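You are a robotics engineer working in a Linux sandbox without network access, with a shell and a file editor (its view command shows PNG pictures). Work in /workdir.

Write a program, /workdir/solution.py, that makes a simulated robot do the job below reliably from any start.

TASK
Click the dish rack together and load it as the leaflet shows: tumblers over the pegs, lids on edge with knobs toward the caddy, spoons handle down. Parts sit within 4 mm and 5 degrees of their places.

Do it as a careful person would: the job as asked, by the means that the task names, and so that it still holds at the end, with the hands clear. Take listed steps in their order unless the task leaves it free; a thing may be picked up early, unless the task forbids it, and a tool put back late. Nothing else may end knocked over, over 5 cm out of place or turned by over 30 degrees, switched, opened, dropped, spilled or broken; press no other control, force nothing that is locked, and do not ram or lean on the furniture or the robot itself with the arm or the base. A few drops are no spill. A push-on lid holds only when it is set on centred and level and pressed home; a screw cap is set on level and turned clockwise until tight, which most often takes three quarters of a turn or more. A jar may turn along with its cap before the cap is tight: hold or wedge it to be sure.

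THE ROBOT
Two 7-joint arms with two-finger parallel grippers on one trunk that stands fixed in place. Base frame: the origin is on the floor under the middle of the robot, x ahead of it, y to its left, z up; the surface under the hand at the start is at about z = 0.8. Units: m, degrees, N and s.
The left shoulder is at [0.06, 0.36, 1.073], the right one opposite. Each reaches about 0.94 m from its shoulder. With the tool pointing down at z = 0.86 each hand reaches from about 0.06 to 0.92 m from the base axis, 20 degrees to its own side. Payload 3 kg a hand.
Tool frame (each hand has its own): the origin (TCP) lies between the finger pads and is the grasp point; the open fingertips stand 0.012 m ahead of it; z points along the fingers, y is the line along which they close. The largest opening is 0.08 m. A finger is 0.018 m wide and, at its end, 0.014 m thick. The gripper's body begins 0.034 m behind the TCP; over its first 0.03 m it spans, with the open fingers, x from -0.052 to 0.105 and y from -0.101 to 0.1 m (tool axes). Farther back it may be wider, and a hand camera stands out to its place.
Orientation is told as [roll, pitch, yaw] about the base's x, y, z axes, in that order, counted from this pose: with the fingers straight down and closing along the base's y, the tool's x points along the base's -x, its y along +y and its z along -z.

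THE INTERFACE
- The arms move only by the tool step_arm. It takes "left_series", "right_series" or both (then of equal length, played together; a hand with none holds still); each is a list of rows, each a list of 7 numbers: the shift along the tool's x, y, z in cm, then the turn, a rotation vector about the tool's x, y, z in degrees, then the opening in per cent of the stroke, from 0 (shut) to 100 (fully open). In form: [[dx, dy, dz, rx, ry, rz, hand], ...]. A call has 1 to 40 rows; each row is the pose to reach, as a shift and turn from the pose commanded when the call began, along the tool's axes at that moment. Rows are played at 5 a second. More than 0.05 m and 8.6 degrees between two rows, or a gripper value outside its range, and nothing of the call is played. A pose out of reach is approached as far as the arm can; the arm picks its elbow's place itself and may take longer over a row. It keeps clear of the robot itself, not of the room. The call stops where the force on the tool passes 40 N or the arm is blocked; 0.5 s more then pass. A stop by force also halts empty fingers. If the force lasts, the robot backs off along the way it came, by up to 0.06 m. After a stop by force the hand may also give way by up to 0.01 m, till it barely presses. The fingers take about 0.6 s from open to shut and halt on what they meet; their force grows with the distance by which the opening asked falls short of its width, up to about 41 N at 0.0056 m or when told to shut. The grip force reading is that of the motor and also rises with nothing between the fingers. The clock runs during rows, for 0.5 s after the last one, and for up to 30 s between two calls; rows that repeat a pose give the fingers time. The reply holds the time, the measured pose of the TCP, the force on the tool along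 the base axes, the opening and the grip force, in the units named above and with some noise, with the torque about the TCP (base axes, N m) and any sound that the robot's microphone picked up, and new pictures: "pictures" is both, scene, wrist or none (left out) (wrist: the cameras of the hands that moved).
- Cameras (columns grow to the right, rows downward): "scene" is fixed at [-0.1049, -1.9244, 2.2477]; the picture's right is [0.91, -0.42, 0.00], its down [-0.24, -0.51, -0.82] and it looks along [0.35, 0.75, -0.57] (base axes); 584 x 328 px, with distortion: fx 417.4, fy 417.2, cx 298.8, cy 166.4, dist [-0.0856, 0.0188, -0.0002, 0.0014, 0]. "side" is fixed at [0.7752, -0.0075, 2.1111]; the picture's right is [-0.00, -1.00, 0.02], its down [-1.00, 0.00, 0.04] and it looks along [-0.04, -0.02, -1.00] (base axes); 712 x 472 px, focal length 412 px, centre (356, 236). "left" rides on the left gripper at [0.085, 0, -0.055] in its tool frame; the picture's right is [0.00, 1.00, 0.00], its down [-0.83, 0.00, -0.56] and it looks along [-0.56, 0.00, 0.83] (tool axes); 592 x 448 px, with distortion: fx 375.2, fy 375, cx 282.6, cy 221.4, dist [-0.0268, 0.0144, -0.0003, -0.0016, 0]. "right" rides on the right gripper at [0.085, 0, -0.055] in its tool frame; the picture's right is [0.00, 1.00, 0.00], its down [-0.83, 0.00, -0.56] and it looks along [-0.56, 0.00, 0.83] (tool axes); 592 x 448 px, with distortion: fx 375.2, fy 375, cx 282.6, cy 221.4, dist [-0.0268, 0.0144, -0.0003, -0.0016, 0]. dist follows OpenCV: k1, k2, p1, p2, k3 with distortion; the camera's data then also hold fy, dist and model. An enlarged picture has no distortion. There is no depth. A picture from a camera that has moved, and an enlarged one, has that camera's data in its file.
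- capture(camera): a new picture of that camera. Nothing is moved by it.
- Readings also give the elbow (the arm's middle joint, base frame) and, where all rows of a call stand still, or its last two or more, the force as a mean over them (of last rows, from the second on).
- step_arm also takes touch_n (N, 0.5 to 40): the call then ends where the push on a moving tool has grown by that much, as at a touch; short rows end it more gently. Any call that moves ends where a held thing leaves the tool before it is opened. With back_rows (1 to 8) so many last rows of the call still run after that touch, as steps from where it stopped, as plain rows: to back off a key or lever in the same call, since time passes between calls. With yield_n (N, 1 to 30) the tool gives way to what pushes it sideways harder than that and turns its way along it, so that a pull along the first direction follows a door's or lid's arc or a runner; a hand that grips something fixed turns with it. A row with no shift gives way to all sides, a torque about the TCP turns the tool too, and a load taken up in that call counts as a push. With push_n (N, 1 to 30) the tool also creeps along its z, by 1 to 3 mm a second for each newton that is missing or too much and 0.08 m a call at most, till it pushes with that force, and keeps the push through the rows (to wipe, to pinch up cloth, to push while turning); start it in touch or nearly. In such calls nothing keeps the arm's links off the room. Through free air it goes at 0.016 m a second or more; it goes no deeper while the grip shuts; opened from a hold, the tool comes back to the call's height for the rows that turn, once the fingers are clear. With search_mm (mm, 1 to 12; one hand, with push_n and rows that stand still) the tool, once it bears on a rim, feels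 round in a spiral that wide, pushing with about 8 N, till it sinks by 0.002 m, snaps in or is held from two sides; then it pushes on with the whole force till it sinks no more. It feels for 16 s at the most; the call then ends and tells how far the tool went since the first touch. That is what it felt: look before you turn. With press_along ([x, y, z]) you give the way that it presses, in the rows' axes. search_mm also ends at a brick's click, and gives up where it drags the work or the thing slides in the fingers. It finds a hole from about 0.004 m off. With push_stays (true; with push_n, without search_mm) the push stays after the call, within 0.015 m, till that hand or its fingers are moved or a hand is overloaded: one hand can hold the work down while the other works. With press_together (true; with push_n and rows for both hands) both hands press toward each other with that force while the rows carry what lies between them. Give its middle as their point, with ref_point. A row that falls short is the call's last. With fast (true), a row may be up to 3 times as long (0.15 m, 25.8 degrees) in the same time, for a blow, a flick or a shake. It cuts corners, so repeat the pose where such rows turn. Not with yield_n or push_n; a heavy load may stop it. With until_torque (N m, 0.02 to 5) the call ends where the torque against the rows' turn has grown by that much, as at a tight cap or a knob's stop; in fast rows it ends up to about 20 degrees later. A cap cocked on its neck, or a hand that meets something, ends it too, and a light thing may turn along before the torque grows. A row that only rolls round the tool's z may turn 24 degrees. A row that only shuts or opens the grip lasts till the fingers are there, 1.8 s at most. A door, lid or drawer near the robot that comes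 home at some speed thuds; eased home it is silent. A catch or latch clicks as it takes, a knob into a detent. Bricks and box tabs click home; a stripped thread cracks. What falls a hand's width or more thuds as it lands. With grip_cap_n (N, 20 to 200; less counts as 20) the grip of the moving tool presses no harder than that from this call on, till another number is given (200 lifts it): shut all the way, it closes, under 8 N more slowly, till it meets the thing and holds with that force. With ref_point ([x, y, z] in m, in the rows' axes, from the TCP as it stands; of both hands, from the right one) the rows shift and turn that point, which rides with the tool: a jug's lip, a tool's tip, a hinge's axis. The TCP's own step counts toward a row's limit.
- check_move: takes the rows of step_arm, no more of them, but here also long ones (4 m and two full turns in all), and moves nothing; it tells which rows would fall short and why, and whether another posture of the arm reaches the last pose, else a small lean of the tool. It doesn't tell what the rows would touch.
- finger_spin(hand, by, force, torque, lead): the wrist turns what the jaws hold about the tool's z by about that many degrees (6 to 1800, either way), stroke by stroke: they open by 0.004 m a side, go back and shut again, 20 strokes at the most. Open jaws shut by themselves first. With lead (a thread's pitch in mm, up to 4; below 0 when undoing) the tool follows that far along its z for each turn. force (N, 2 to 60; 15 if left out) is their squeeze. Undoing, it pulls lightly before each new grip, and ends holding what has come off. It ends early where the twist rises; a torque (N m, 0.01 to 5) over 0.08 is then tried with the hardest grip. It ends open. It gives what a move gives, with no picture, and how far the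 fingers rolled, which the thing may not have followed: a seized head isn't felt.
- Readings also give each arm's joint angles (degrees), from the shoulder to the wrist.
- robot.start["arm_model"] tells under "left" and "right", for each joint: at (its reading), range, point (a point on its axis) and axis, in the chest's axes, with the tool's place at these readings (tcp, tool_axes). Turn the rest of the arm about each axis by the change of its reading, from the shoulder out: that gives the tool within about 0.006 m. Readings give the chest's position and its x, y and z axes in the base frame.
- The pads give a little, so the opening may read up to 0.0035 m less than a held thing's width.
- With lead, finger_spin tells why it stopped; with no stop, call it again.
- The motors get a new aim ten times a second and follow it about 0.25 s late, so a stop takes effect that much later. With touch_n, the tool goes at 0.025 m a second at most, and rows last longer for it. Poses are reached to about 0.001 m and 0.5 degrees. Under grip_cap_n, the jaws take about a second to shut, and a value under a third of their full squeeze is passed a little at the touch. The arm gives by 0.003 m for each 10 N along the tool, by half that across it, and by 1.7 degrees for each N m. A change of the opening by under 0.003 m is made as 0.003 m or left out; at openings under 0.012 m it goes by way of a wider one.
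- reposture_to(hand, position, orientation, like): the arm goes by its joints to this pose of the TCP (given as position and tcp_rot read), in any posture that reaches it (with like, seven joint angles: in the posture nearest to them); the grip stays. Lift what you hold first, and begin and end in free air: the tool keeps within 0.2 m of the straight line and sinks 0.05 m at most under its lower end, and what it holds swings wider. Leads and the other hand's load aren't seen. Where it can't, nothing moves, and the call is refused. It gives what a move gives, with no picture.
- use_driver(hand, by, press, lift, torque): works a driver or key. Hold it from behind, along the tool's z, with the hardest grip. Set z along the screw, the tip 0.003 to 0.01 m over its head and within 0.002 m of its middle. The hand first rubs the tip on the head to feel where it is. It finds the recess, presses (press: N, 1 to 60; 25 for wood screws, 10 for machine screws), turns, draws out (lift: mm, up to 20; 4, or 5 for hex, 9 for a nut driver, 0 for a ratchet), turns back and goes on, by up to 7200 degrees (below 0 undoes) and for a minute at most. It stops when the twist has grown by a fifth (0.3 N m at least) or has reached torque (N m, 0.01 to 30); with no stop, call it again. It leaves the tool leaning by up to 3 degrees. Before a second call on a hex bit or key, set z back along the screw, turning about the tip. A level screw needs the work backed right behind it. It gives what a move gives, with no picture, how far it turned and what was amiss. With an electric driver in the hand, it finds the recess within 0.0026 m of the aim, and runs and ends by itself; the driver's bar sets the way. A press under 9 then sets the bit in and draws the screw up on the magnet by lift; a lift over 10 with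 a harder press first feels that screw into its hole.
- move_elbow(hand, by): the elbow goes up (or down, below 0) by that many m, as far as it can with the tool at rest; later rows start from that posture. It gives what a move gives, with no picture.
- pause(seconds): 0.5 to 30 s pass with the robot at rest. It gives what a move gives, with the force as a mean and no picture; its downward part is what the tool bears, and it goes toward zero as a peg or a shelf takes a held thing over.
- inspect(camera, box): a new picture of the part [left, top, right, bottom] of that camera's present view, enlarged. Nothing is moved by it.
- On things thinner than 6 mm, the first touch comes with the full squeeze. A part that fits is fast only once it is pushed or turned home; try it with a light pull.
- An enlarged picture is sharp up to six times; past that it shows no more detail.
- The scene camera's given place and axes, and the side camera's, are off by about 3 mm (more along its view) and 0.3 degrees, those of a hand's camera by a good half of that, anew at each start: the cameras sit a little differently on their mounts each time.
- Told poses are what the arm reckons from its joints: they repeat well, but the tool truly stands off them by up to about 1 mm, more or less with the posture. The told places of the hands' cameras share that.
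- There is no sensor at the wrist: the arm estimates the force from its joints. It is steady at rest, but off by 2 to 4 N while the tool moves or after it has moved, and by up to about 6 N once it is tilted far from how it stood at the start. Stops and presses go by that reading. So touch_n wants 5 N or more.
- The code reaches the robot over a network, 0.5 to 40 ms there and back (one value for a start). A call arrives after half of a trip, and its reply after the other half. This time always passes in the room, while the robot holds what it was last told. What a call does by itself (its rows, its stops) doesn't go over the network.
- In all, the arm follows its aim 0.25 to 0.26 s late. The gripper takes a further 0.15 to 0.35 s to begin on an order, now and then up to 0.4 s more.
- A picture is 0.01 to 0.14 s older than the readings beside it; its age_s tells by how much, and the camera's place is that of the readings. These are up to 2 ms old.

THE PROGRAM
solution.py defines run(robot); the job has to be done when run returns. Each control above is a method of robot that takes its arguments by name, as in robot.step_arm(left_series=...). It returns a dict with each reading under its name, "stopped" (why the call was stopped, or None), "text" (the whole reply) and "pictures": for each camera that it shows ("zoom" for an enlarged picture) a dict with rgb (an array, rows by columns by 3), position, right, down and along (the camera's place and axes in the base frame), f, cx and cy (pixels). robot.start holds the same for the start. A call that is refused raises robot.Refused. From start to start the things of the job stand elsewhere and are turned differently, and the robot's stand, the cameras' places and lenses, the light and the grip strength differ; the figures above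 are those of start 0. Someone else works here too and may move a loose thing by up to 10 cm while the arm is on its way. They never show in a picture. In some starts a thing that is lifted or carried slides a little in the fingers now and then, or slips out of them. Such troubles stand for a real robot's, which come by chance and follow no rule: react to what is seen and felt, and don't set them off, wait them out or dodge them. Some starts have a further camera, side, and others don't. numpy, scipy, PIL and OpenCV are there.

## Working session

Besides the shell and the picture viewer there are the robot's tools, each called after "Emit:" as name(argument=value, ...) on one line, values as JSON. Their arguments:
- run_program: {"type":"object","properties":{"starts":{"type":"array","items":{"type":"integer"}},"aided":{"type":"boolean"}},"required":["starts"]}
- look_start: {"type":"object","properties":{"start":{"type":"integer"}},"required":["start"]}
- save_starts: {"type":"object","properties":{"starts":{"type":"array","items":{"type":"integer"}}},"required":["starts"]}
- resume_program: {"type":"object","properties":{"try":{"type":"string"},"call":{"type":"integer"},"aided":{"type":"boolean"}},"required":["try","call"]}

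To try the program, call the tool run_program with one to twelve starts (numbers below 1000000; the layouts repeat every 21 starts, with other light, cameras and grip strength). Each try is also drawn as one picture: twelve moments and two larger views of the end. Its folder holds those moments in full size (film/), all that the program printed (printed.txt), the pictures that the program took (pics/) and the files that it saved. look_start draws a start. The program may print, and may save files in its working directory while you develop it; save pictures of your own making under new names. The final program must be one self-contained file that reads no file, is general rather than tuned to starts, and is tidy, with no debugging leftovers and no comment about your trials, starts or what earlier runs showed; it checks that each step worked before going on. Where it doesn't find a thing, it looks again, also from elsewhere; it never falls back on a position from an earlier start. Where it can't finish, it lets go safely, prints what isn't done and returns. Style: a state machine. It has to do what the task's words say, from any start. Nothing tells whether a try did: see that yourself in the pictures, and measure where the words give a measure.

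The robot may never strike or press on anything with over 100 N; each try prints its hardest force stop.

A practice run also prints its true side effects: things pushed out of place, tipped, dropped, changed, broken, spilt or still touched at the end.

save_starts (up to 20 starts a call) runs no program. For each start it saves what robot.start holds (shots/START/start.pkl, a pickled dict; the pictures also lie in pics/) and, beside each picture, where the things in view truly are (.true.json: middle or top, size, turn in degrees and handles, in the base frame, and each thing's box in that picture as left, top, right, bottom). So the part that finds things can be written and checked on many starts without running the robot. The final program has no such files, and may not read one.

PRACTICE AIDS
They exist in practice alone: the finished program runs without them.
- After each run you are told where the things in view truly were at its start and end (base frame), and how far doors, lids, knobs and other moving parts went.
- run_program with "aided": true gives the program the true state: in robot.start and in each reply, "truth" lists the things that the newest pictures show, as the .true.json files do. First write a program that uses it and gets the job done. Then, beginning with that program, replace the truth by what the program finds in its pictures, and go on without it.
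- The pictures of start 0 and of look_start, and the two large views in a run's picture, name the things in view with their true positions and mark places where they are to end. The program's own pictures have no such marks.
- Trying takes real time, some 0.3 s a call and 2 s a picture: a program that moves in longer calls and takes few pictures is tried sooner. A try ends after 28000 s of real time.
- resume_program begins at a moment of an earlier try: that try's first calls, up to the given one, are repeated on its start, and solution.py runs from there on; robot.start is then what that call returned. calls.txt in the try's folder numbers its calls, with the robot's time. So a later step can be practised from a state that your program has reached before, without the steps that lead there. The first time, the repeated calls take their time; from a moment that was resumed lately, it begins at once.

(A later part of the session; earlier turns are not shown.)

View /workdir/v/a.png

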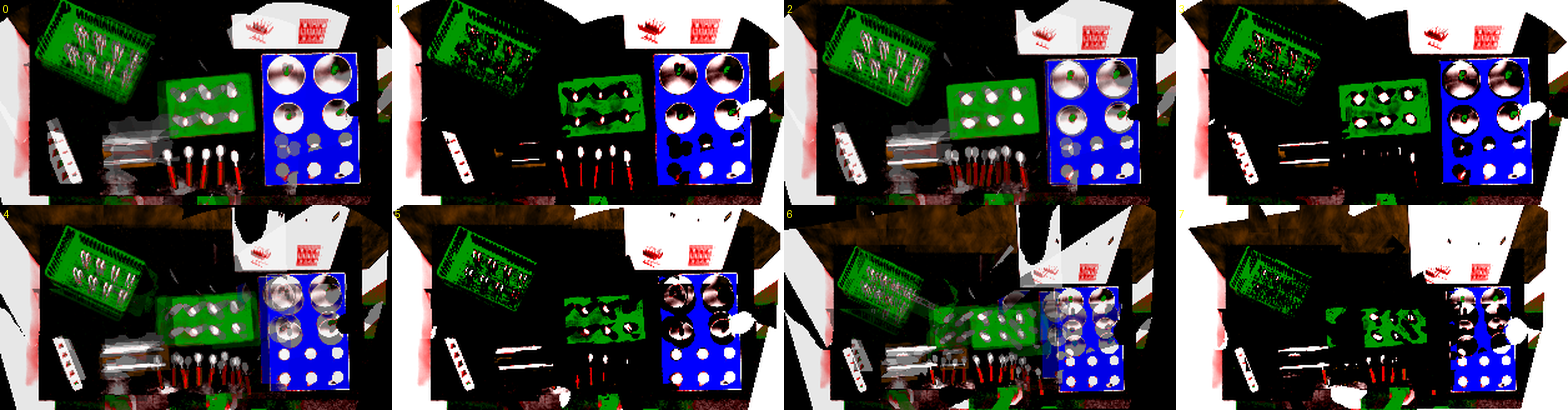

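```bash
cd /workdir && ls && ls src dev sv && wc -l src/* && cat src/00_head.py src/10_shapes.py
```

```text
E3.pkl
cal.py
dev
dv.py
fitshape.py
fs2.py
m1.py
m2.py
m3.py
mk.sh
mont.py
pics
runs
shots
solution.py
src
src_v1
start0
summ.py
sv
v
dev:
base_lib.py
e1.py
e10.py
e11.py
e12.py
e2.py
e3.py
e4.py
e5.py
e6.py
e7.py
e8.py
e9.py
exp.py
fake.py
shape.py
spy.py
t1.py
t2.py
t3.py
t4.py
t5.py
t6.py
t7.py
t8.py
t9.py
xlib.py

src:
00_head.py
10_shapes.py
15_parts.py
20_vision.py
30_kin.py
40_arm.py

sv:
0.pkl
1.pkl
10.pkl
2.pkl
3.pkl
4.pkl
5.pkl
6.pkl
7.pkl
8.pkl
  107 src/00_head.py
   66 src/10_shapes.py
  137 src/15_parts.py
  339 src/20_vision.py
   98 src/30_kin.py
  245 src/40_arm.py
  992 total
"""Click the dish rack together and load it in the order of its leaflet.

A state machine (class Job) runs the steps. Things are found in the pictures of the two hand
cameras by matching outlines of known parts; grips and paths are chosen against a model of the arms
and of what stands on the table. Units: m, degrees, N. Poses are 4 x 4 matrices in the base frame.
"""
import functools
import itertools
import math
from dataclasses import dataclass

import cv2
import numpy as np
from numpy.linalg import inv, norm
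from scipy.sparse.csgraph import dijkstra
from scipy.spatial import ConvexHull
from scipy.spatial.distance import cdist
from scipy.spatial.transform import Rotation

TABLE = 0.8
LEFT_WALL, BACK_WALL = 0.64, 1.17


class Trouble(Exception):
    """A step can't go on as planned."""


# ---------------------------------------------------------------- geometry

def pose(x=0.0, y=0.0, z=0.0, rx=0.0, ry=0.0, rz=0.0):
    """A shift and turns about the fixed x, y and z axes, in that order."""
    T = np.eye(4)
    T[:3, :3] = Rotation.from_euler("xyz", [rx, ry, rz], degrees=True).as_matrix()
    T[:3, 3] = x, y, z
    return T


def twist(step):
    """The pose of a six-vector: a shift and a rotation vector in radians."""
    T = np.eye(4)
    T[:3, :3] = Rotation.from_rotvec(step[3:6]).as_matrix()
    T[:3, 3] = step[:3]
    return T


def untwist(T):
    return np.r_[T[:3, 3], Rotation.from_matrix(T[:3, :3]).as_rotvec()]


def carry(T, points):
    """Points moved by a pose, or by each of a stack of poses."""
    shift = T[:3, 3] if T.ndim == 2 else T[..., None, :3, 3]
    return np.asarray(points, float) @ T[..., :3, :3].swapaxes(-1, -2) + shift


def shifted(T, offset):
    out = T.copy()
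    out[..., :3, 3] += offset
    return out


def raised(T, height):
    return shifted(T, (0.0, 0.0, height))


def blend(A, B, share):
    return A @ twist(untwist(inv(A) @ B) * share)


def apart(A, B):
    """Distance and angle between two poses."""
    step = untwist(inv(A) @ B)
    return float(norm(step[:3])), math.degrees(norm(step[3:]))


def unit(v):
    v = np.asarray(v, float)
    return v / (norm(v, axis=-1, keepdims=True) + 1e-12)


def angle(a, b):
    return math.degrees(math.acos(np.clip(unit(a) @ unit(b), -1.0, 1.0)))


def wrap(degrees, period=360.0):
    return (degrees + period / 2) % period - period / 2


def heading(T):
    return math.degrees(math.atan2(T[1, 0], T[0, 0]))


def roll_pitch_yaw(T):
    """A tool pose's orientation as the robot counts it."""
    R = T @ pose(ry=180)
    yaw = heading(R)
    R = pose(rz=-yaw) @ R
    return [math.degrees(math.atan2(-R[1, 2], R[1, 1])), math.degrees(math.atan2(-R[2, 0], R[0, 0])), yaw]


def lean(T):
    return angle(T[:3, 2], (0, 0, 1))


def tool(point, azimuth=0.0, tilt=0.0, flipped=False):
    """The TCP at a point, fingers down but swung by tilt toward the azimuth; the camera trails unless flipped."""
    return pose(*point, ry=-tilt, rz=azimuth) @ pose(ry=180, rz=180 if flipped else 0)


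# ---------------------------------------------------------------- shapes: unions of convex pieces

def block(x, y, z, bevel=0.0):
    """Corners of a box from its ranges in mm; a single number stands for the range from minus to plus it."""
    spans = np.array([(-s, s) if np.isscalar(s) else s for s in (x, y, z)], float)
    cuts = [np.eye(3)[k] == 0 for k in range(3)] if bevel else [np.zeros(3)]
    return np.vstack([list(itertools.product(*(spans + np.outer(cut, (bevel, -bevel))))) for cut in cuts]) / 1000


def lathe(profile, x=0.0, y=0.0, sides=32):
    """A convex turned piece from (radius, height) pairs in mm."""
    a = np.arange(sides) * 2 * math.pi / sides
    return np.vstack([np.c_[x + r * np.cos(a), y + r * np.sin(a), np.full(sides, z)] for r, z in profile]) / 1000


def slabs(profile, half):
    """An upright plate from (half width, height) pairs in mm, as a stack of convex slabs."""
    return [np.array([(s * w, t * half, z) for w, z in pair for s in (-1, 1) for t in (-1, 1)]) / 1000
            for pair in zip(profile, profile[1:]) if pair[1][1] > pair[0][1]]


def wire(path, radius):
    """A round wire along a path in mm, as a chain of rods."""
    path = np.array(path, float)
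    a = np.arange(12)[:, None] * math.pi / 6
    along = unit(np.gradient(path, axis=0))
    u = unit(np.cross(along, (0, 1, 0)))
    rings = [p + radius * (np.cos(a) * s + np.sin(a) * np.cross(t, s)) for p, t, s in zip(path, along, u)]
    return [np.vstack(pair) / 1000 for pair in zip(rings, rings[1:])]


class Solid:
    """A body to keep clear of; skin holds points all over its surface."""

    def __init__(self, pieces, grain=0.012):
        self.pieces = pieces
        hulls = [ConvexHull(piece) for piece in pieces]
        planes = [np.unique(hull.equations.round(4), axis=0) for hull in hulls]
        self.starts = np.cumsum([0] + [len(p) for p in planes[:-1]])
        self.planes = np.vstack(planes).T.astype(np.float32)
        self.corners = np.vstack(pieces)
        self.low, self.high = self.corners.min(0), self.corners.max(0)
        self.middle = (self.low + self.high) / 2
        shares = np.array([(a, b, 24 - a - b) for a in range(25) for b in range(25 - a)]) / 24
        skin = np.vstack([(shares @ hull.points[hull.simplices]).reshape(-1, 3) for hull in hulls])
        skin = skin[np.argsort(-norm(skin - self.middle, axis=1))]
        self.skin = skin[np.unique(np.floor(skin / grain), axis=0, return_index=True)[1]]

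    def distance(self, points, within):
        """A lower bound of the points' distances, tight where it is less than within."""
        out = np.maximum(self.low - points, points - self.high).max(-1)
        near = out < within
        sides = points[near].astype(np.float32) @ self.planes[:3] + self.planes[3]
        out[near] = np.maximum.reduceat(sides, self.starts, axis=1).min(1)
        return out

    def hides(self, eye, points):
        """Which points lie behind the body, seen from the eye."""
        here = eye.astype(np.float32) @ self.planes[:3] + self.planes[3]
        rise = points.astype(np.float32) @ self.planes[:3] + self.planes[3] - here + 1e-9
        crossing = -here / rise
        enter = np.maximum.reduceat(np.where(rise < 0, crossing, 0), self.starts, axis=1)
        leave = np.minimum.reduceat(np.where(rise > 0, crossing, 1), self.starts, axis=1)
        return (np.maximum(enter, 0) < np.minimum(leave, 0.995)).any(1)
```

```bash
cd /workdir && cat src/15_parts.py
```

```text
# ---------------------------------------------------------------- the parts

@dataclass(frozen=True)
class Stuff:
    """A material: its ranges of the three tones, and the mix of red, green and blue that falls across its edge."""
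    ranges: tuple
    edge: tuple = None

    def likeness(self, tones):
        low, high = np.array(self.ranges, np.float32).T
        return np.clip(0.5 + np.minimum(tones - low, high - tones) / (0.35, 0.14, 0.14), 0, 1).min(-1)


PALE = Stuff(((-0.2, 9), (0.18, 0.75), (-9, 0.3)), (0, 0, 1))
BLACK = Stuff(((-9, -0.65), (0.1, 0.8), (-9, 0.3)), (-0.33, -0.33, -0.33))
STEEL = Stuff(((-0.55, 9), (0.15, 0.75), (-9, 0.3)))
RED = Stuff(((-9, 9), (-9, 0), (0.55, 9)), (1, -1, 0))
WOOD = Stuff(((-9, 9), (-9, -0.2), (0.1, 0.55)), (2, 0, -2))
BLUE = Stuff(((-9, 9), (0.75, 9), (-9, 0)), (-1, 0, 1))


@dataclass
class Grip:
    """A tool pose in the thing's frame, the width it closes on, the opening to come with, and a handicap."""
    T: np.ndarray
    width: float
    opening: float
    cost: float = 0.0


@dataclass
class Rest:
    """A way to lie on the table: the pose over a point of it, and the turns under which to look for that."""
    T: np.ndarray
    yaws: tuple


@dataclass(eq=False)
class Kind:
    """A type of thing. Marks are its visible pieces by stuff; turned about its z by any of twins it is the same."""
    name: str
    solid: Solid
    marks: list
    rests: list
    grips: list = ()
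    twins: tuple = (0, 180)


@dataclass(eq=False)
class Thing:
    kind: Kind
    T: np.ndarray

    @property
    def middle(self):
        return carry(self.T, self.kind.solid.middle)

    def hides(self, eye, points):
        T = inv(self.T)
        return self.kind.solid.hides(carry(T, eye), carry(T, points))


def pinches(point, azimuth, tilts, width, opening, cost=0.0, rise=0.0):
    """Grips at a point in mm that close across the azimuth and lean along it, with the camera on either side."""
    return [Grip(raised(tool(np.array(point) / 1000, azimuth, tilt, flipped), rise * abs(math.sin(math.radians(tilt)))),
                 width / 1000, opening / 1000, cost + (tilt / 50) ** 2) for tilt in tilts for flipped in (False, True)]


def tray(x, y, floor, top, side, end):
    return [block(x, y, floor)] + [block(sorted((s * x, s * (x - side))), y, (floor[1], top)) for s in (-1, 1)] \
        + [block(x, sorted((s * y, s * (y - end))), (floor[1], top)) for s in (-1, 1)]


def rounded(x, y, radius, profile):
    """A box with rounded corners from (inset, height) pairs in mm."""
    return np.vstack([lathe([(radius - inset, z) for inset, z in profile], sx * (x - radius), sy * (y - radius), 16)
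                      for sx in (-1, 1) for sy in (-1, 1)])


def lid(name, radius):
    def shape(sides):
        dome = [(radius - 2, 0), (radius, 2), (radius, 3.8), (0.85 * radius, 6), (0.7 * radius, 8),
                (0.4 * radius, 11.6), (10, 13.5)]
        return [lathe(profile, sides=sides) for profile in (dome, [(10.7, 13.5), (8.6, 17.4)], [(8.6, 17.4), (8.6, 22)],
                                                            [(8.6, 21), (13.1, 24.7), (13.1, 36.2), (10, 38)])]

    grips = [Grip(tool((0, 0, 0.032), 0, tilt), 0.026, 0.046, (tilt / 60) ** 2) for tilt in (25, 30, 35, 40, 45)]
    return Kind(name, Solid(shape(16)), [(shape(48), STEEL), (shape(32)[1:], BLACK)], [Rest(pose(), (0,))], grips, ROUND)


ROUND = tuple(range(0, 360, 15))
HALF_TURN, FULL_TURN = tuple(range(0, 180, 3)), tuple(range(0, 360, 4))
PEGS = [(x, y) for x in (48, -48) for y in (100, 0, -100)]
PEG = [(19.2, 14), (12.3, 53.6), (8.3, 58.8)]
PANEL_EDGE = [(80, -18), (80, 0), (100, 0), (100, 12), (96, 18), (88, 31), (85, 39), (84, 46), (84, 64), (85, 71),
              (88, 79), (96, 92), (100, 98), (100, 110), (60, 110), (60, 121), (57, 124)]
LID_SLOTS = (146, 76, 6, -64)
HOOP = [(24, 19), (27.5, 60.5), (29.5, 64.4), (33.3, 67.1), (43.5, 67.1), (47.4, 64.2), (48.9, 60.6), (54.1, 19)]
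HOOPS = [rod for y in LID_SLOTS for side in (-1, 1) for foot, flare in ((8.2, 0), (-6, -7.5))
         for rod in wire([(side * x, y + foot + flare * (z - 19) / 48, z) for x, z in HOOP], 2.4)]
CUP = [(28.8, 0), (22, 78), (20, 80)]
BOWL = carry(pose(0, 0.002, 0.1355, rx=90), lathe([(22.5, -0.5), (22.5, 1), (12, 5)]) * (15.5 / 22.5, 1, 1))
SHEET = np.array([(x, y, z) for x, z in ((0, 0), (0.12, 0.3), (0.2, 0)) for y in (-0.21, 0.21)]) - (0.05, 0, 0)
SWINGS = (-30, -15, 0, 15, 30)

BASE = Kind("base", Solid(tray(110, 180, (0, 14), 30, 5, 21) + [lathe(PEG, x, y, 8) for x, y in PEGS], 0.025),
            [([lathe(PEG, x, y, 16) for x, y in PEGS], PALE),
             ([rounded(110, 180, 12, [(2, 7.5), (0, 9.5), (0, 28.3), (2, 30.3)])], BLACK)],
            [Rest(pose(), HALF_TURN)], pinches((107.5, 0, 28), 90, SWINGS, 5, 24, rise=0.009))
PANEL = Kind("panel", Solid([block(80, 5, (-18, 0)), block(100, 5, (0, 110)), block(60, 5, (110, 124))], 0.02),
             [(slabs(PANEL_EDGE, 4.5), PALE)], [Rest(pose(z=0.024), HALF_TURN)], pinches((0, 0, 114), 0, SWINGS, 10, 34))
HOLDER = Kind("panel holder", Solid([block(90, 55, (0, 21))]), [([block(90, 55, (0, 21))], WOOD)],
              [Rest(pose(), HALF_TURN)])
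BASKET = Kind("basket", Solid(tray(110, 180, (0, 19), 75, 7, 6) + [block(105, (-135, -131), (19, 66))]
                              + [block(sorted((s * 22, s * 56)), (y - 16, y + 11), (19, 70))
                                 for s in (-1, 1) for y in LID_SLOTS], 0.025),
              [(HOOPS, PALE), ([rounded(110, 180, 10, [(2, 67), (0, 69), (0, 73), (2, 75)]),
                                rounded(108, 178, 10, [(0, 14), (0, 70)])], BLACK)],
              [Rest(pose(), HALF_TURN), Rest(pose(rz=180), HALF_TURN)],
              [grip for side in (-1, 1) for grip in pinches((side * 107, 0, 60), 90, SWINGS, 5, 30)], (0,))
TUMBLER = Kind("tumbler", Solid([lathe(CUP, sides=16)]),
               [([lathe(CUP)], STEEL), ([lathe([(22.2, 76.5), (22.1, 77.7), (19.5, 80)])], STEEL)],
               [Rest(pose(), (0,))], pinches((0, 0, 67), 0, (0, 12, 24, 36), 46, 74), ROUND)
LARGE_LID, SMALL_LID = lid("large lid", 75), lid("small lid", 60)
CADDY = Kind("caddy", Solid([block(102.5, sorted((s * 13, s * 18.5)), (0, 85)) for s in (-1, 1)]
                            + [block((max(x - 7, -102.5), min(x + 7, 102.5)), 13, (0, 85))
                               for x in range(-100, 101, 40)], 0.015),
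             [([block(102.5, 18.5, (0, 85))], PALE)], [Rest(pose(), HALF_TURN)],
             pinches((20, 0, 82), 90, (-10, 0, 10), 14, 22, cost=0.3)
             + pinches((0, 0, 74), 0, (-45, *SWINGS, 45), 37, 62))
SPOON = Kind("spoon", Solid([block(6.5, 5, (0, 92)), block(3, 2, (92, 113)), block(15.5, 4, (113, 158), 3)], 0.01),
             [([block(6.4, 4.7, (0, 92), 1.9)], RED), ([BOWL], STEEL)], [Rest(pose(0, 0.079, 0.005, rx=90), FULL_TURN)],
             [Grip(pose(0, 0.009, 0.088, rx=90) @ pose(rz=turn), 0.012, 0.03) for turn in (-90, 90)], (0,))
MAT = Kind("mat", Solid([block(260, 190, (0, 4))]), [([block(260, 190, (-4, 4))], BLUE)], [Rest(pose(), (-6, -3, 0, 3, 6))])
LEAFLET = Kind("leaflet", Solid([SHEET]), [([SHEET], PALE)], [Rest(pose(), (-8, -4, 0, 4, 8))])
```

```bash
cd /workdir && cat src/20_vision.py
```

```text
# ---------------------------------------------------------------- pictures

GLOBE = unit([p for p in itertools.product(range(-2, 3), repeat=3) if any(p)])
VIEW_SLACK = (0.0004, 0.0004, 0.0004, 0.06, 0.06, 0.06)
OTHER_ARM_SLACK = (0.0015, 0.0015, 0.001, 0.2, 0.2, 0.2)


class View:
    """A picture of a hand camera, with the balls of the robot that may stand in it."""

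    def __init__(self, picture, arm, balls):
        self.rgb = np.ascontiguousarray(picture["rgb"])
        self.height, self.width = self.rgb.shape[:2]
        self.focal = np.array([picture["f"], picture.get("fy", picture["f"])], float)
        self.centre = np.array([picture["cx"], picture["cy"]], float) - 0.5
        self.dist = np.array(picture.get("dist", np.zeros(5)), float)
        self.told = np.eye(4)
        axes = np.column_stack([picture[k] for k in ("right", "down", "along")])
        self.told[:3, :3] = Rotation.from_matrix(axes).as_matrix()
        self.told[:3, 3] = picture["position"]
        self.arm = arm
        self.robot_depth = np.full((self.height, self.width), np.inf, np.float32)
        centres, radii = self.local(balls[0]), balls[1] + 0.003
        for k in np.argsort(-centres[:, 2]):
            if centres[k, 2] > 0:
                self.fill(self.robot_depth, centres[k] + radii[k] * GLOBE, centres[k, 2])

    @property
    def T(self):
        return self.told @ self.arm.mount

    def local(self, points):
        return carry(inv(self.T), points)

    def pixels(self, local):
        depth = np.maximum(local[..., 2], 0.005)
        x, y = local[..., 0] / depth, local[..., 1] / depth
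        k1, k2, p1, p2, k3 = self.dist
        r = np.minimum(x * x + y * y, 1.5)
        near = r < 1.5
        bent = np.stack([x * k + near * (2 * p1 * x * y + p2 * (r + 2 * x * x)),
                         y * k + near * (p1 * (r + 2 * y * y) + 2 * p2 * x * y)], -1)
        return bent * self.focal + self.centre

    def project(self, points):
        return self.pixels(self.local(points))

    def fill(self, image, local, value):
        corners = cv2.convexHull(np.round(np.clip(self.pixels(local), -2e4, 2e4) * 8).astype(np.int32))
        cv2.fillConvexPoly(image, corners, float(value), shift=3)

    def lookup(self, image, uv):
        u, v = np.moveaxis(np.round(np.clip(uv, 0, (self.width - 1, self.height - 1))).astype(int), -1, 0)
        return image[v, u]

    def sees(self, points, things=()):
        """Which points are in the picture and hidden neither by the robot nor by these things."""
        local = self.local(points)
        uv = self.pixels(local)
        seen = (local[..., 2] > 0.02) & (uv > 3).all(-1) & (uv < (self.width - 4, self.height - 4)).all(-1)
        seen &= self.lookup(self.robot_depth, uv) > local[..., 2]
        for thing in things:
            seen[seen] = ~thing.hides(self.T[:3, 3], points[seen])
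        return seen

    def layer(self, mix):
        """The picture, smoothed a little, as a mix of its colours or, with no mix, in colour."""
        rgb = cv2.GaussianBlur(self.rgb.astype(np.float32) / 255, (0, 0), 0.7)
        return rgb if mix is None else rgb @ np.array(mix, np.float32)

    def tones(self):
        """Lightness, blueness and redness of each pixel against the bare table, as log ratios."""
        log = np.log(cv2.GaussianBlur(self.rgb.astype(np.float32), (0, 0), 1.0) + 6)
        return log @ np.array([(1 / 3, -1, 1), (1 / 3, 0, -1), (1 / 3, 1, 0)], np.float32) - self.arm.table_tone


def sample(image, uv):
    uv = uv.astype(np.float32)
    return cv2.remap(image, uv[..., 0], uv[..., 1], cv2.INTER_LINEAR, borderMode=cv2.BORDER_REPLICATE)


def outline(view, pieces, T, others, spacing=3.0):
    """Visible points on the outer contour of the pieces: their place on the thing and their normal in the picture."""
    points, normals = [np.zeros((0, 3))], [np.zeros((0, 2))]
    covered = np.zeros((view.height, view.width), np.uint8)
    eye = inv(view.T) @ T
    for piece in pieces:
        local = carry(eye, piece)
        uv = view.pixels(local)
        if local[:, 2].min() < 0.01 or (uv.max(0) < 0).any() or (uv.min(0) > (view.width, view.height)).any():
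            continue
        view.fill(covered, local, 1)
        a = cv2.convexHull(uv.astype(np.float32), returnPoints=False).ravel()
        b = np.roll(a, -1)
        edges = uv[b] - uv[a]
        lengths = norm(edges, axis=1) + 1e-9
        ends = np.cumsum(lengths)
        marks = np.arange(spacing / 2, min(ends[-1], 2e4), spacing)
        k = np.searchsorted(ends, marks)
        share = (1 - (ends[k] - marks) / lengths[k])[:, None]
        za, zb = local[a[k], 2:], local[b[k], 2:]
        share = share * za / (share * za + (1 - share) * zb)
        points.append(piece[a[k]] * (1 - share) + piece[b[k]] * share)
        normal = np.c_[edges[k, 1], -edges[k, 0]] / lengths[k, None]
        normals.append(normal * np.sign(((uv[a[k]] - uv.mean(0)) * normal).sum(1))[:, None])
    points, normals = np.vstack(points), np.vstack(normals)
    outer = view.lookup(covered, view.pixels(carry(eye, points)) + 2.0 * normals) == 0
    outer[outer] = view.sees(carry(T, points[outer]), others)
    return points[outer], normals[outer]


def edge_offsets(image, uv, normals, reach):
    """How far along each normal the picture's edge lies, and how strong it is."""
    steps = np.arange(-reach - 1.5, reach + 1.6, 0.5)
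    tangents = normals[:, ::-1] * (1, -1)
    line = uv[:, None] + steps[None, :, None] * normals[:, None]
    profile = sum(sample(image, line + side * tangents[:, None]) for side in (-1.3, 0, 1.3)) / 3
    fall = profile[:, :-4] - profile[:, 4:]
    fall = norm(fall, axis=-1) / 1.4 if fall.ndim == 3 else fall
    steps = steps[2:-2]
    peak = (fall[:, 1:-1] >= fall[:, :-2]) & (fall[:, 1:-1] > fall[:, 2:])
    k = 1 + np.argmax(peak * fall[:, 1:-1] * np.exp(-0.5 * (steps[1:-1] / reach) ** 2), axis=1)
    rows = np.arange(len(k))
    before, here, after = fall[rows, k - 1], fall[rows, k], fall[rows, k + 1]
    offset = steps[k] + np.clip(0.25 * (after - before) / np.maximum(2 * here - before - after, 1e-6), -0.5, 0.5)
    return offset, np.maximum(here, 0) * peak[rows, k - 1]


@dataclass
class Guess:
    """A pose that may be off by slack (m and degrees) along and about the axes of a frame."""
    kind: Kind
    T: np.ndarray
    slack: tuple
    frame: np.ndarray = None

    def __post_init__(self):
        if self.frame is None:
            self.frame = pose(*carry(self.T, self.kind.solid.middle))

    def move(self, step):
        return self.frame @ twist(step) @ inv(self.frame)


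@dataclass
class Match:
    """A fitted pose, the share of its contour that the pictures bear out, and the contour points in view."""
    T: np.ndarray
    support: float
    points: int


def fit(views, guesses, others=(), exact=None):
    """Move things from their guessed poses till their marks lie on the edges in the pictures.

    Every view but the exact one may be a little off as a whole, the more so if it is the other arm's.
    """
    movers = guesses + [Guess(None, None, (0,) * 6 if view is exact else VIEW_SLACK if exact is None or
                              view.arm is exact.arm else OTHER_ARM_SLACK, guesses[0].frame) for view in views]
    sigma = np.concatenate([np.r_[mover.slack[:3], np.radians(mover.slack[3:])] for mover in movers]) + 1e-7
    offset = np.zeros((len(movers), 6))
    layer = functools.cache(View.layer)
    for reach_m in (0.006, 0.003, 0.0015, 0.0008):
        moves = [np.array([mover.move(now + step) for step in 1e-5 * np.eye(7, 6, -1)])
                 for mover, now in zip(movers, offset)]
        things = [Thing(guess.kind, move[0] @ guess.T) for guess, move in zip(guesses, moves)]
        rows, facts, swelling = [], [], []
        for (g, thing), (v, view) in itertools.product(enumerate(things), enumerate(views, len(guesses))):
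            screens = [*others, *(other for other in things if other is not thing)]
            T = moves[v][0] @ thing.T
            for pieces, stuff in thing.kind.marks:
                points, normals = outline(view, pieces, T, screens)
                if len(points) < 6:
                    continue
                local = view.local(carry(T, points))
                uv, zoom = view.pixels(local), view.focal[0] / np.median(local[:, 2])
                reach = float(np.clip(reach_m * zoom, 2.5, 20))
                miss, strength = edge_offsets(layer(view, stuff.edge), uv, normals, reach)
                row = np.zeros((len(miss), len(movers), 6))
                for k, probes in ((g, moves[v][0] @ moves[g][1:] @ guesses[g].T), (v, moves[v][1:] @ thing.T)):
                    row[:, k] = ((view.project(carry(probes, points)) - uv) * normals).sum(2).T * 1e5
                rows.append(row.reshape(len(miss), -1))
                weight = np.clip(strength / 0.04 - 0.3, 0, 1)
                facts.append(np.broadcast_arrays(miss, weight, reach / 3.5, g))
                swelling.append(0.2 + 0.0002 * zoom)
        if not rows:
            return [Match(guess.T, 0.0, 0) for guess in guesses]
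        miss, weight, scale, owner = np.hstack(facts)
        J = np.c_[np.vstack(rows), np.repeat(np.eye(len(rows)), [len(row) for row in rows], 0)]
        stiffness = np.r_[sigma, swelling] ** -2
        pull = stiffness * np.r_[offset.ravel(), np.zeros(len(rows))]
        step = np.zeros(J.shape[1])
        for _ in range(8):
            w = 0.1 * weight / (scale ** 2 + (miss - J @ step) ** 2)
            step = np.linalg.solve(J.T * w @ J + np.diag(stiffness), J.T * w @ miss - pull)
        offset = offset + step[:offset.size].reshape(-1, 6)
    borne = weight * (np.abs(miss - J @ step) < 1.4 * scale)
    return [Match(guess.move(offset[g]) @ guess.T, borne[owner == g].sum() / max((owner == g).sum(), 1),
                  int((owner == g).sum())) for g, guess in enumerate(guesses)]


# ---------------------------------------------------------------- the table seen from above

class Plan:
    """A grid over the table, in which pictures are redrawn as if seen from straight above."""

    def __init__(self, grain, low=(0.36, -0.92), high=(1.2, 0.66)):
        self.grain, self.low = grain, np.array(low)
        self.xy = np.stack(np.meshgrid(*(np.arange(a, b, grain) for a, b in zip(low, high)), indexing="ij"), -1)

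    def redraw(self, view, image, height):
        points = np.dstack([self.xy, np.full(self.xy.shape[:2], TABLE + height)])
        steep = view.T[2, 3] - TABLE > 0.6 * norm(points - view.T[:3, 3], axis=-1)
        return sample(image, view.project(points)), view.sees(points) & steep


def grain_matches(plan, first, second):
    """Places where a patch of the table's grain lies in two redrawn pictures."""
    (a, seen_a), (b, seen_b) = first, second
    both = cv2.erode((seen_a & seen_b).astype(np.uint8), np.ones((37, 37)), borderValue=0)
    pairs = []
    for i, j in np.argwhere(both[::28, ::28]) * 28:
        score = cv2.matchTemplate(b[i - 18:i + 19, j - 18:j + 19], a[i - 11:i + 12, j - 11:j + 12],
                                  cv2.TM_CCOEFF_NORMED)
        u, v = np.unravel_index(score.argmax(), score.shape)
        if score[u, v] > 0.75 and 0 < u < 14 and 0 < v < 14:
            peak = score[u - 1:u + 2, v - 1:v + 2]
            slope = np.array([peak[2, 1] - peak[0, 1], peak[1, 2] - peak[1, 0]]) / 2
            skew = (peak[0, 2] + peak[2, 0] - peak[0, 0] - peak[2, 2]) / 4
            bend = np.array([[2 * peak[1, 1] - peak[0, 1] - peak[2, 1], skew],
                             [skew, 2 * peak[1, 1] - peak[1, 0] - peak[1, 2]]])
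            if np.linalg.eigvalsh(bend)[0] > 0.04:
                pairs.append((plan.xy[i, j], plan.xy[i, j] + plan.grain * (np.linalg.solve(bend, slope) + (u - 7, v - 7))))
    return np.array(pairs).reshape(-1, 2, 2)


def calibrate(views, arms):
    """Correct the cameras' mounts so that all pictures agree on where the table's grain lies."""
    plan = Plan(0.0012)
    drawn = [plan.redraw(view, view.layer(BLACK.edge), 0.0) for view in views]
    unknowns = 6 * (len(arms) + len(views))
    rows, misses = [np.zeros((0, unknowns))], [np.zeros(0)]
    for a, b in itertools.combinations(range(len(views)), 2):
        pairs = grain_matches(plan, drawn[a], drawn[b])
        J = np.zeros((len(pairs), 2, unknowns))
        for k, spots, sign in ((a, pairs[:, 0], 1), (b, pairs[:, 1], -1)):
            rays = views[k].local(np.c_[spots, np.full(len(spots), TABLE)])
            for n, step in enumerate(1e-5 * np.eye(6)):
                T = views[k].T @ twist(step)
                along = rays @ T[:3, :3].T
                moved = T[:2, 3] + along[:, :2] * (TABLE - T[2, 3]) / along[:, 2:]
                for first in (arms.index(views[k].arm), len(arms) + k):
                    J[:, :, 6 * first + n] += sign * (moved - spots) * 1e5
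        rows.append(J.reshape(-1, unknowns))
        misses.append((pairs[:, 1] - pairs[:, 0]).ravel())
    J, miss = np.vstack(rows), np.concatenate(misses)
    sigma = np.r_[np.tile(np.repeat([0.0018, 0.003], 3), len(arms)), np.tile(np.repeat([0.0003, 0.0004], 3), len(views))]
    fix = np.zeros(unknowns)
    for scale in np.geomspace(0.003, 0.0003, 10):
        w = 0.3 * scale ** 2 / (scale ** 2 + (miss - J @ fix) ** 2) ** 2
        fix = np.linalg.solve(J.T * w @ J + np.diag(sigma ** -2), J.T * w @ miss)
    for k, arm in enumerate(arms):
        arm.mount = arm.mount @ twist(fix[6 * k:6 * k + 6])


def balance(views, arms):
    """Take each camera's colour of the bare table, which is the commonest warm tone on it."""
    plan = Plan(0.008, (0.44, -0.65), (0.95, 0.48))
    for arm in arms:
        drawn = [plan.redraw(view, view.tones(), 0.0) for view in views if view.arm is arm]
        tones = np.vstack([tone[seen] for tone, seen in drawn])
        warm = np.abs(tones[:, 1] - np.percentile(tones[:, 1], 22)) < 0.12
        arm.table_tone = arm.table_tone + np.median(tones[warm], 0)


# ---------------------------------------------------------------- finding things

LEVEL = 0.008


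@functools.cache
def probes(kind, rest):
    """For each mark of a thing that lies in one of its rests: points just inside it and points around it."""
    rng, found = np.random.default_rng(0), []
    for pieces, stuff in kind.marks:
        solid = Solid([carry(kind.rests[rest].T, piece) for piece in pieces], 1.0)
        points = rng.uniform(solid.low - 0.012, solid.high + 0.012, (12000, 3))
        points[:, 2] = np.round(np.clip(points[:, 2], 0, 0.2) / LEVEL) * LEVEL
        gap = solid.distance(points, 0.02)
        found.append((stuff, points[(gap < -0.001) & (gap > -0.008)][:60], points[(gap > 0.005) & (gap < 0.011)][:60]))
    return found


class Scan:
    """Pictures of a part of the table, searched for things by the stuff that they are made of."""

    def __init__(self, views, low=(0.38, -0.85), high=(1.12, 0.62)):
        self.views = views
        self.plan = Plan(0.005, np.subtract(low, 0.2), np.add(high, 0.2))
        self.tones = [view.tones() for view in views]
        self.levels, self.shares = {}, {}

    def share(self, stuff, level):
        """How much the points at one height look like the stuff: on average, and in the view that shows it least."""
        if level not in self.levels:
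            drawn = [self.plan.redraw(view, tones, level * LEVEL) for view, tones in zip(self.views, self.tones)]
            self.levels[level] = [(np.flatnonzero(seen), tones[seen]) for tones, seen in drawn]
        if (stuff, level) not in self.shares:
            shape = self.plan.xy.shape[:2]
            total, count, least = np.zeros((3, shape[0] * shape[1]), np.float32) + np.float32([[0], [0.1], [1]])
            for cells, tones in self.levels[level]:
                like = stuff.likeness(tones)
                total[cells] += like
                count[cells] += 1
                least[cells] = np.minimum(least[cells], like)
            self.shares[stuff, level] = (total / count).reshape(shape), least.reshape(shape)
        return self.shares[stuff, level]

    def candidates(self, kind, rest, floor=0.0):
        """Poses of a thing that rests at a height over the table, the likeliest first."""
        rows, columns = np.subtract(self.plan.xy.shape[:2], 80)
        best, turns = np.full((2, rows, columns), -1, np.float32)
        for yaw in kind.rests[rest].yaws:
            score = np.zeros((rows, columns), np.float32)
            for stuff, inside, outside in probes(kind, rest):
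                for which, points, sign in ((0, inside, 1), (1, outside, -1)):
                    cells = np.round(carry(pose(z=floor, rz=yaw), points) / (self.plan.grain, self.plan.grain, LEVEL))
                    part = np.zeros_like(score)
                    for i, j, level in np.clip(cells, -40, 40).astype(int) + (40, 40, 0):
                        part += self.share(stuff, level)[which][i:i + rows, j:j + columns]
                    score += part * (sign / len(points) / len(kind.marks))
            turns[score > best] = yaw
            best = np.maximum(best, score)
        peaks = np.argwhere((best == cv2.dilate(best, np.ones((7, 7)))) & (best > 0.12))
        return sorted(((float(best[i, j]), pose(*self.plan.xy[i + 40, j + 40], TABLE + floor, rz=turns[i, j])
                        @ kind.rests[rest].T) for i, j in peaks), key=lambda pair: -pair[0])
```

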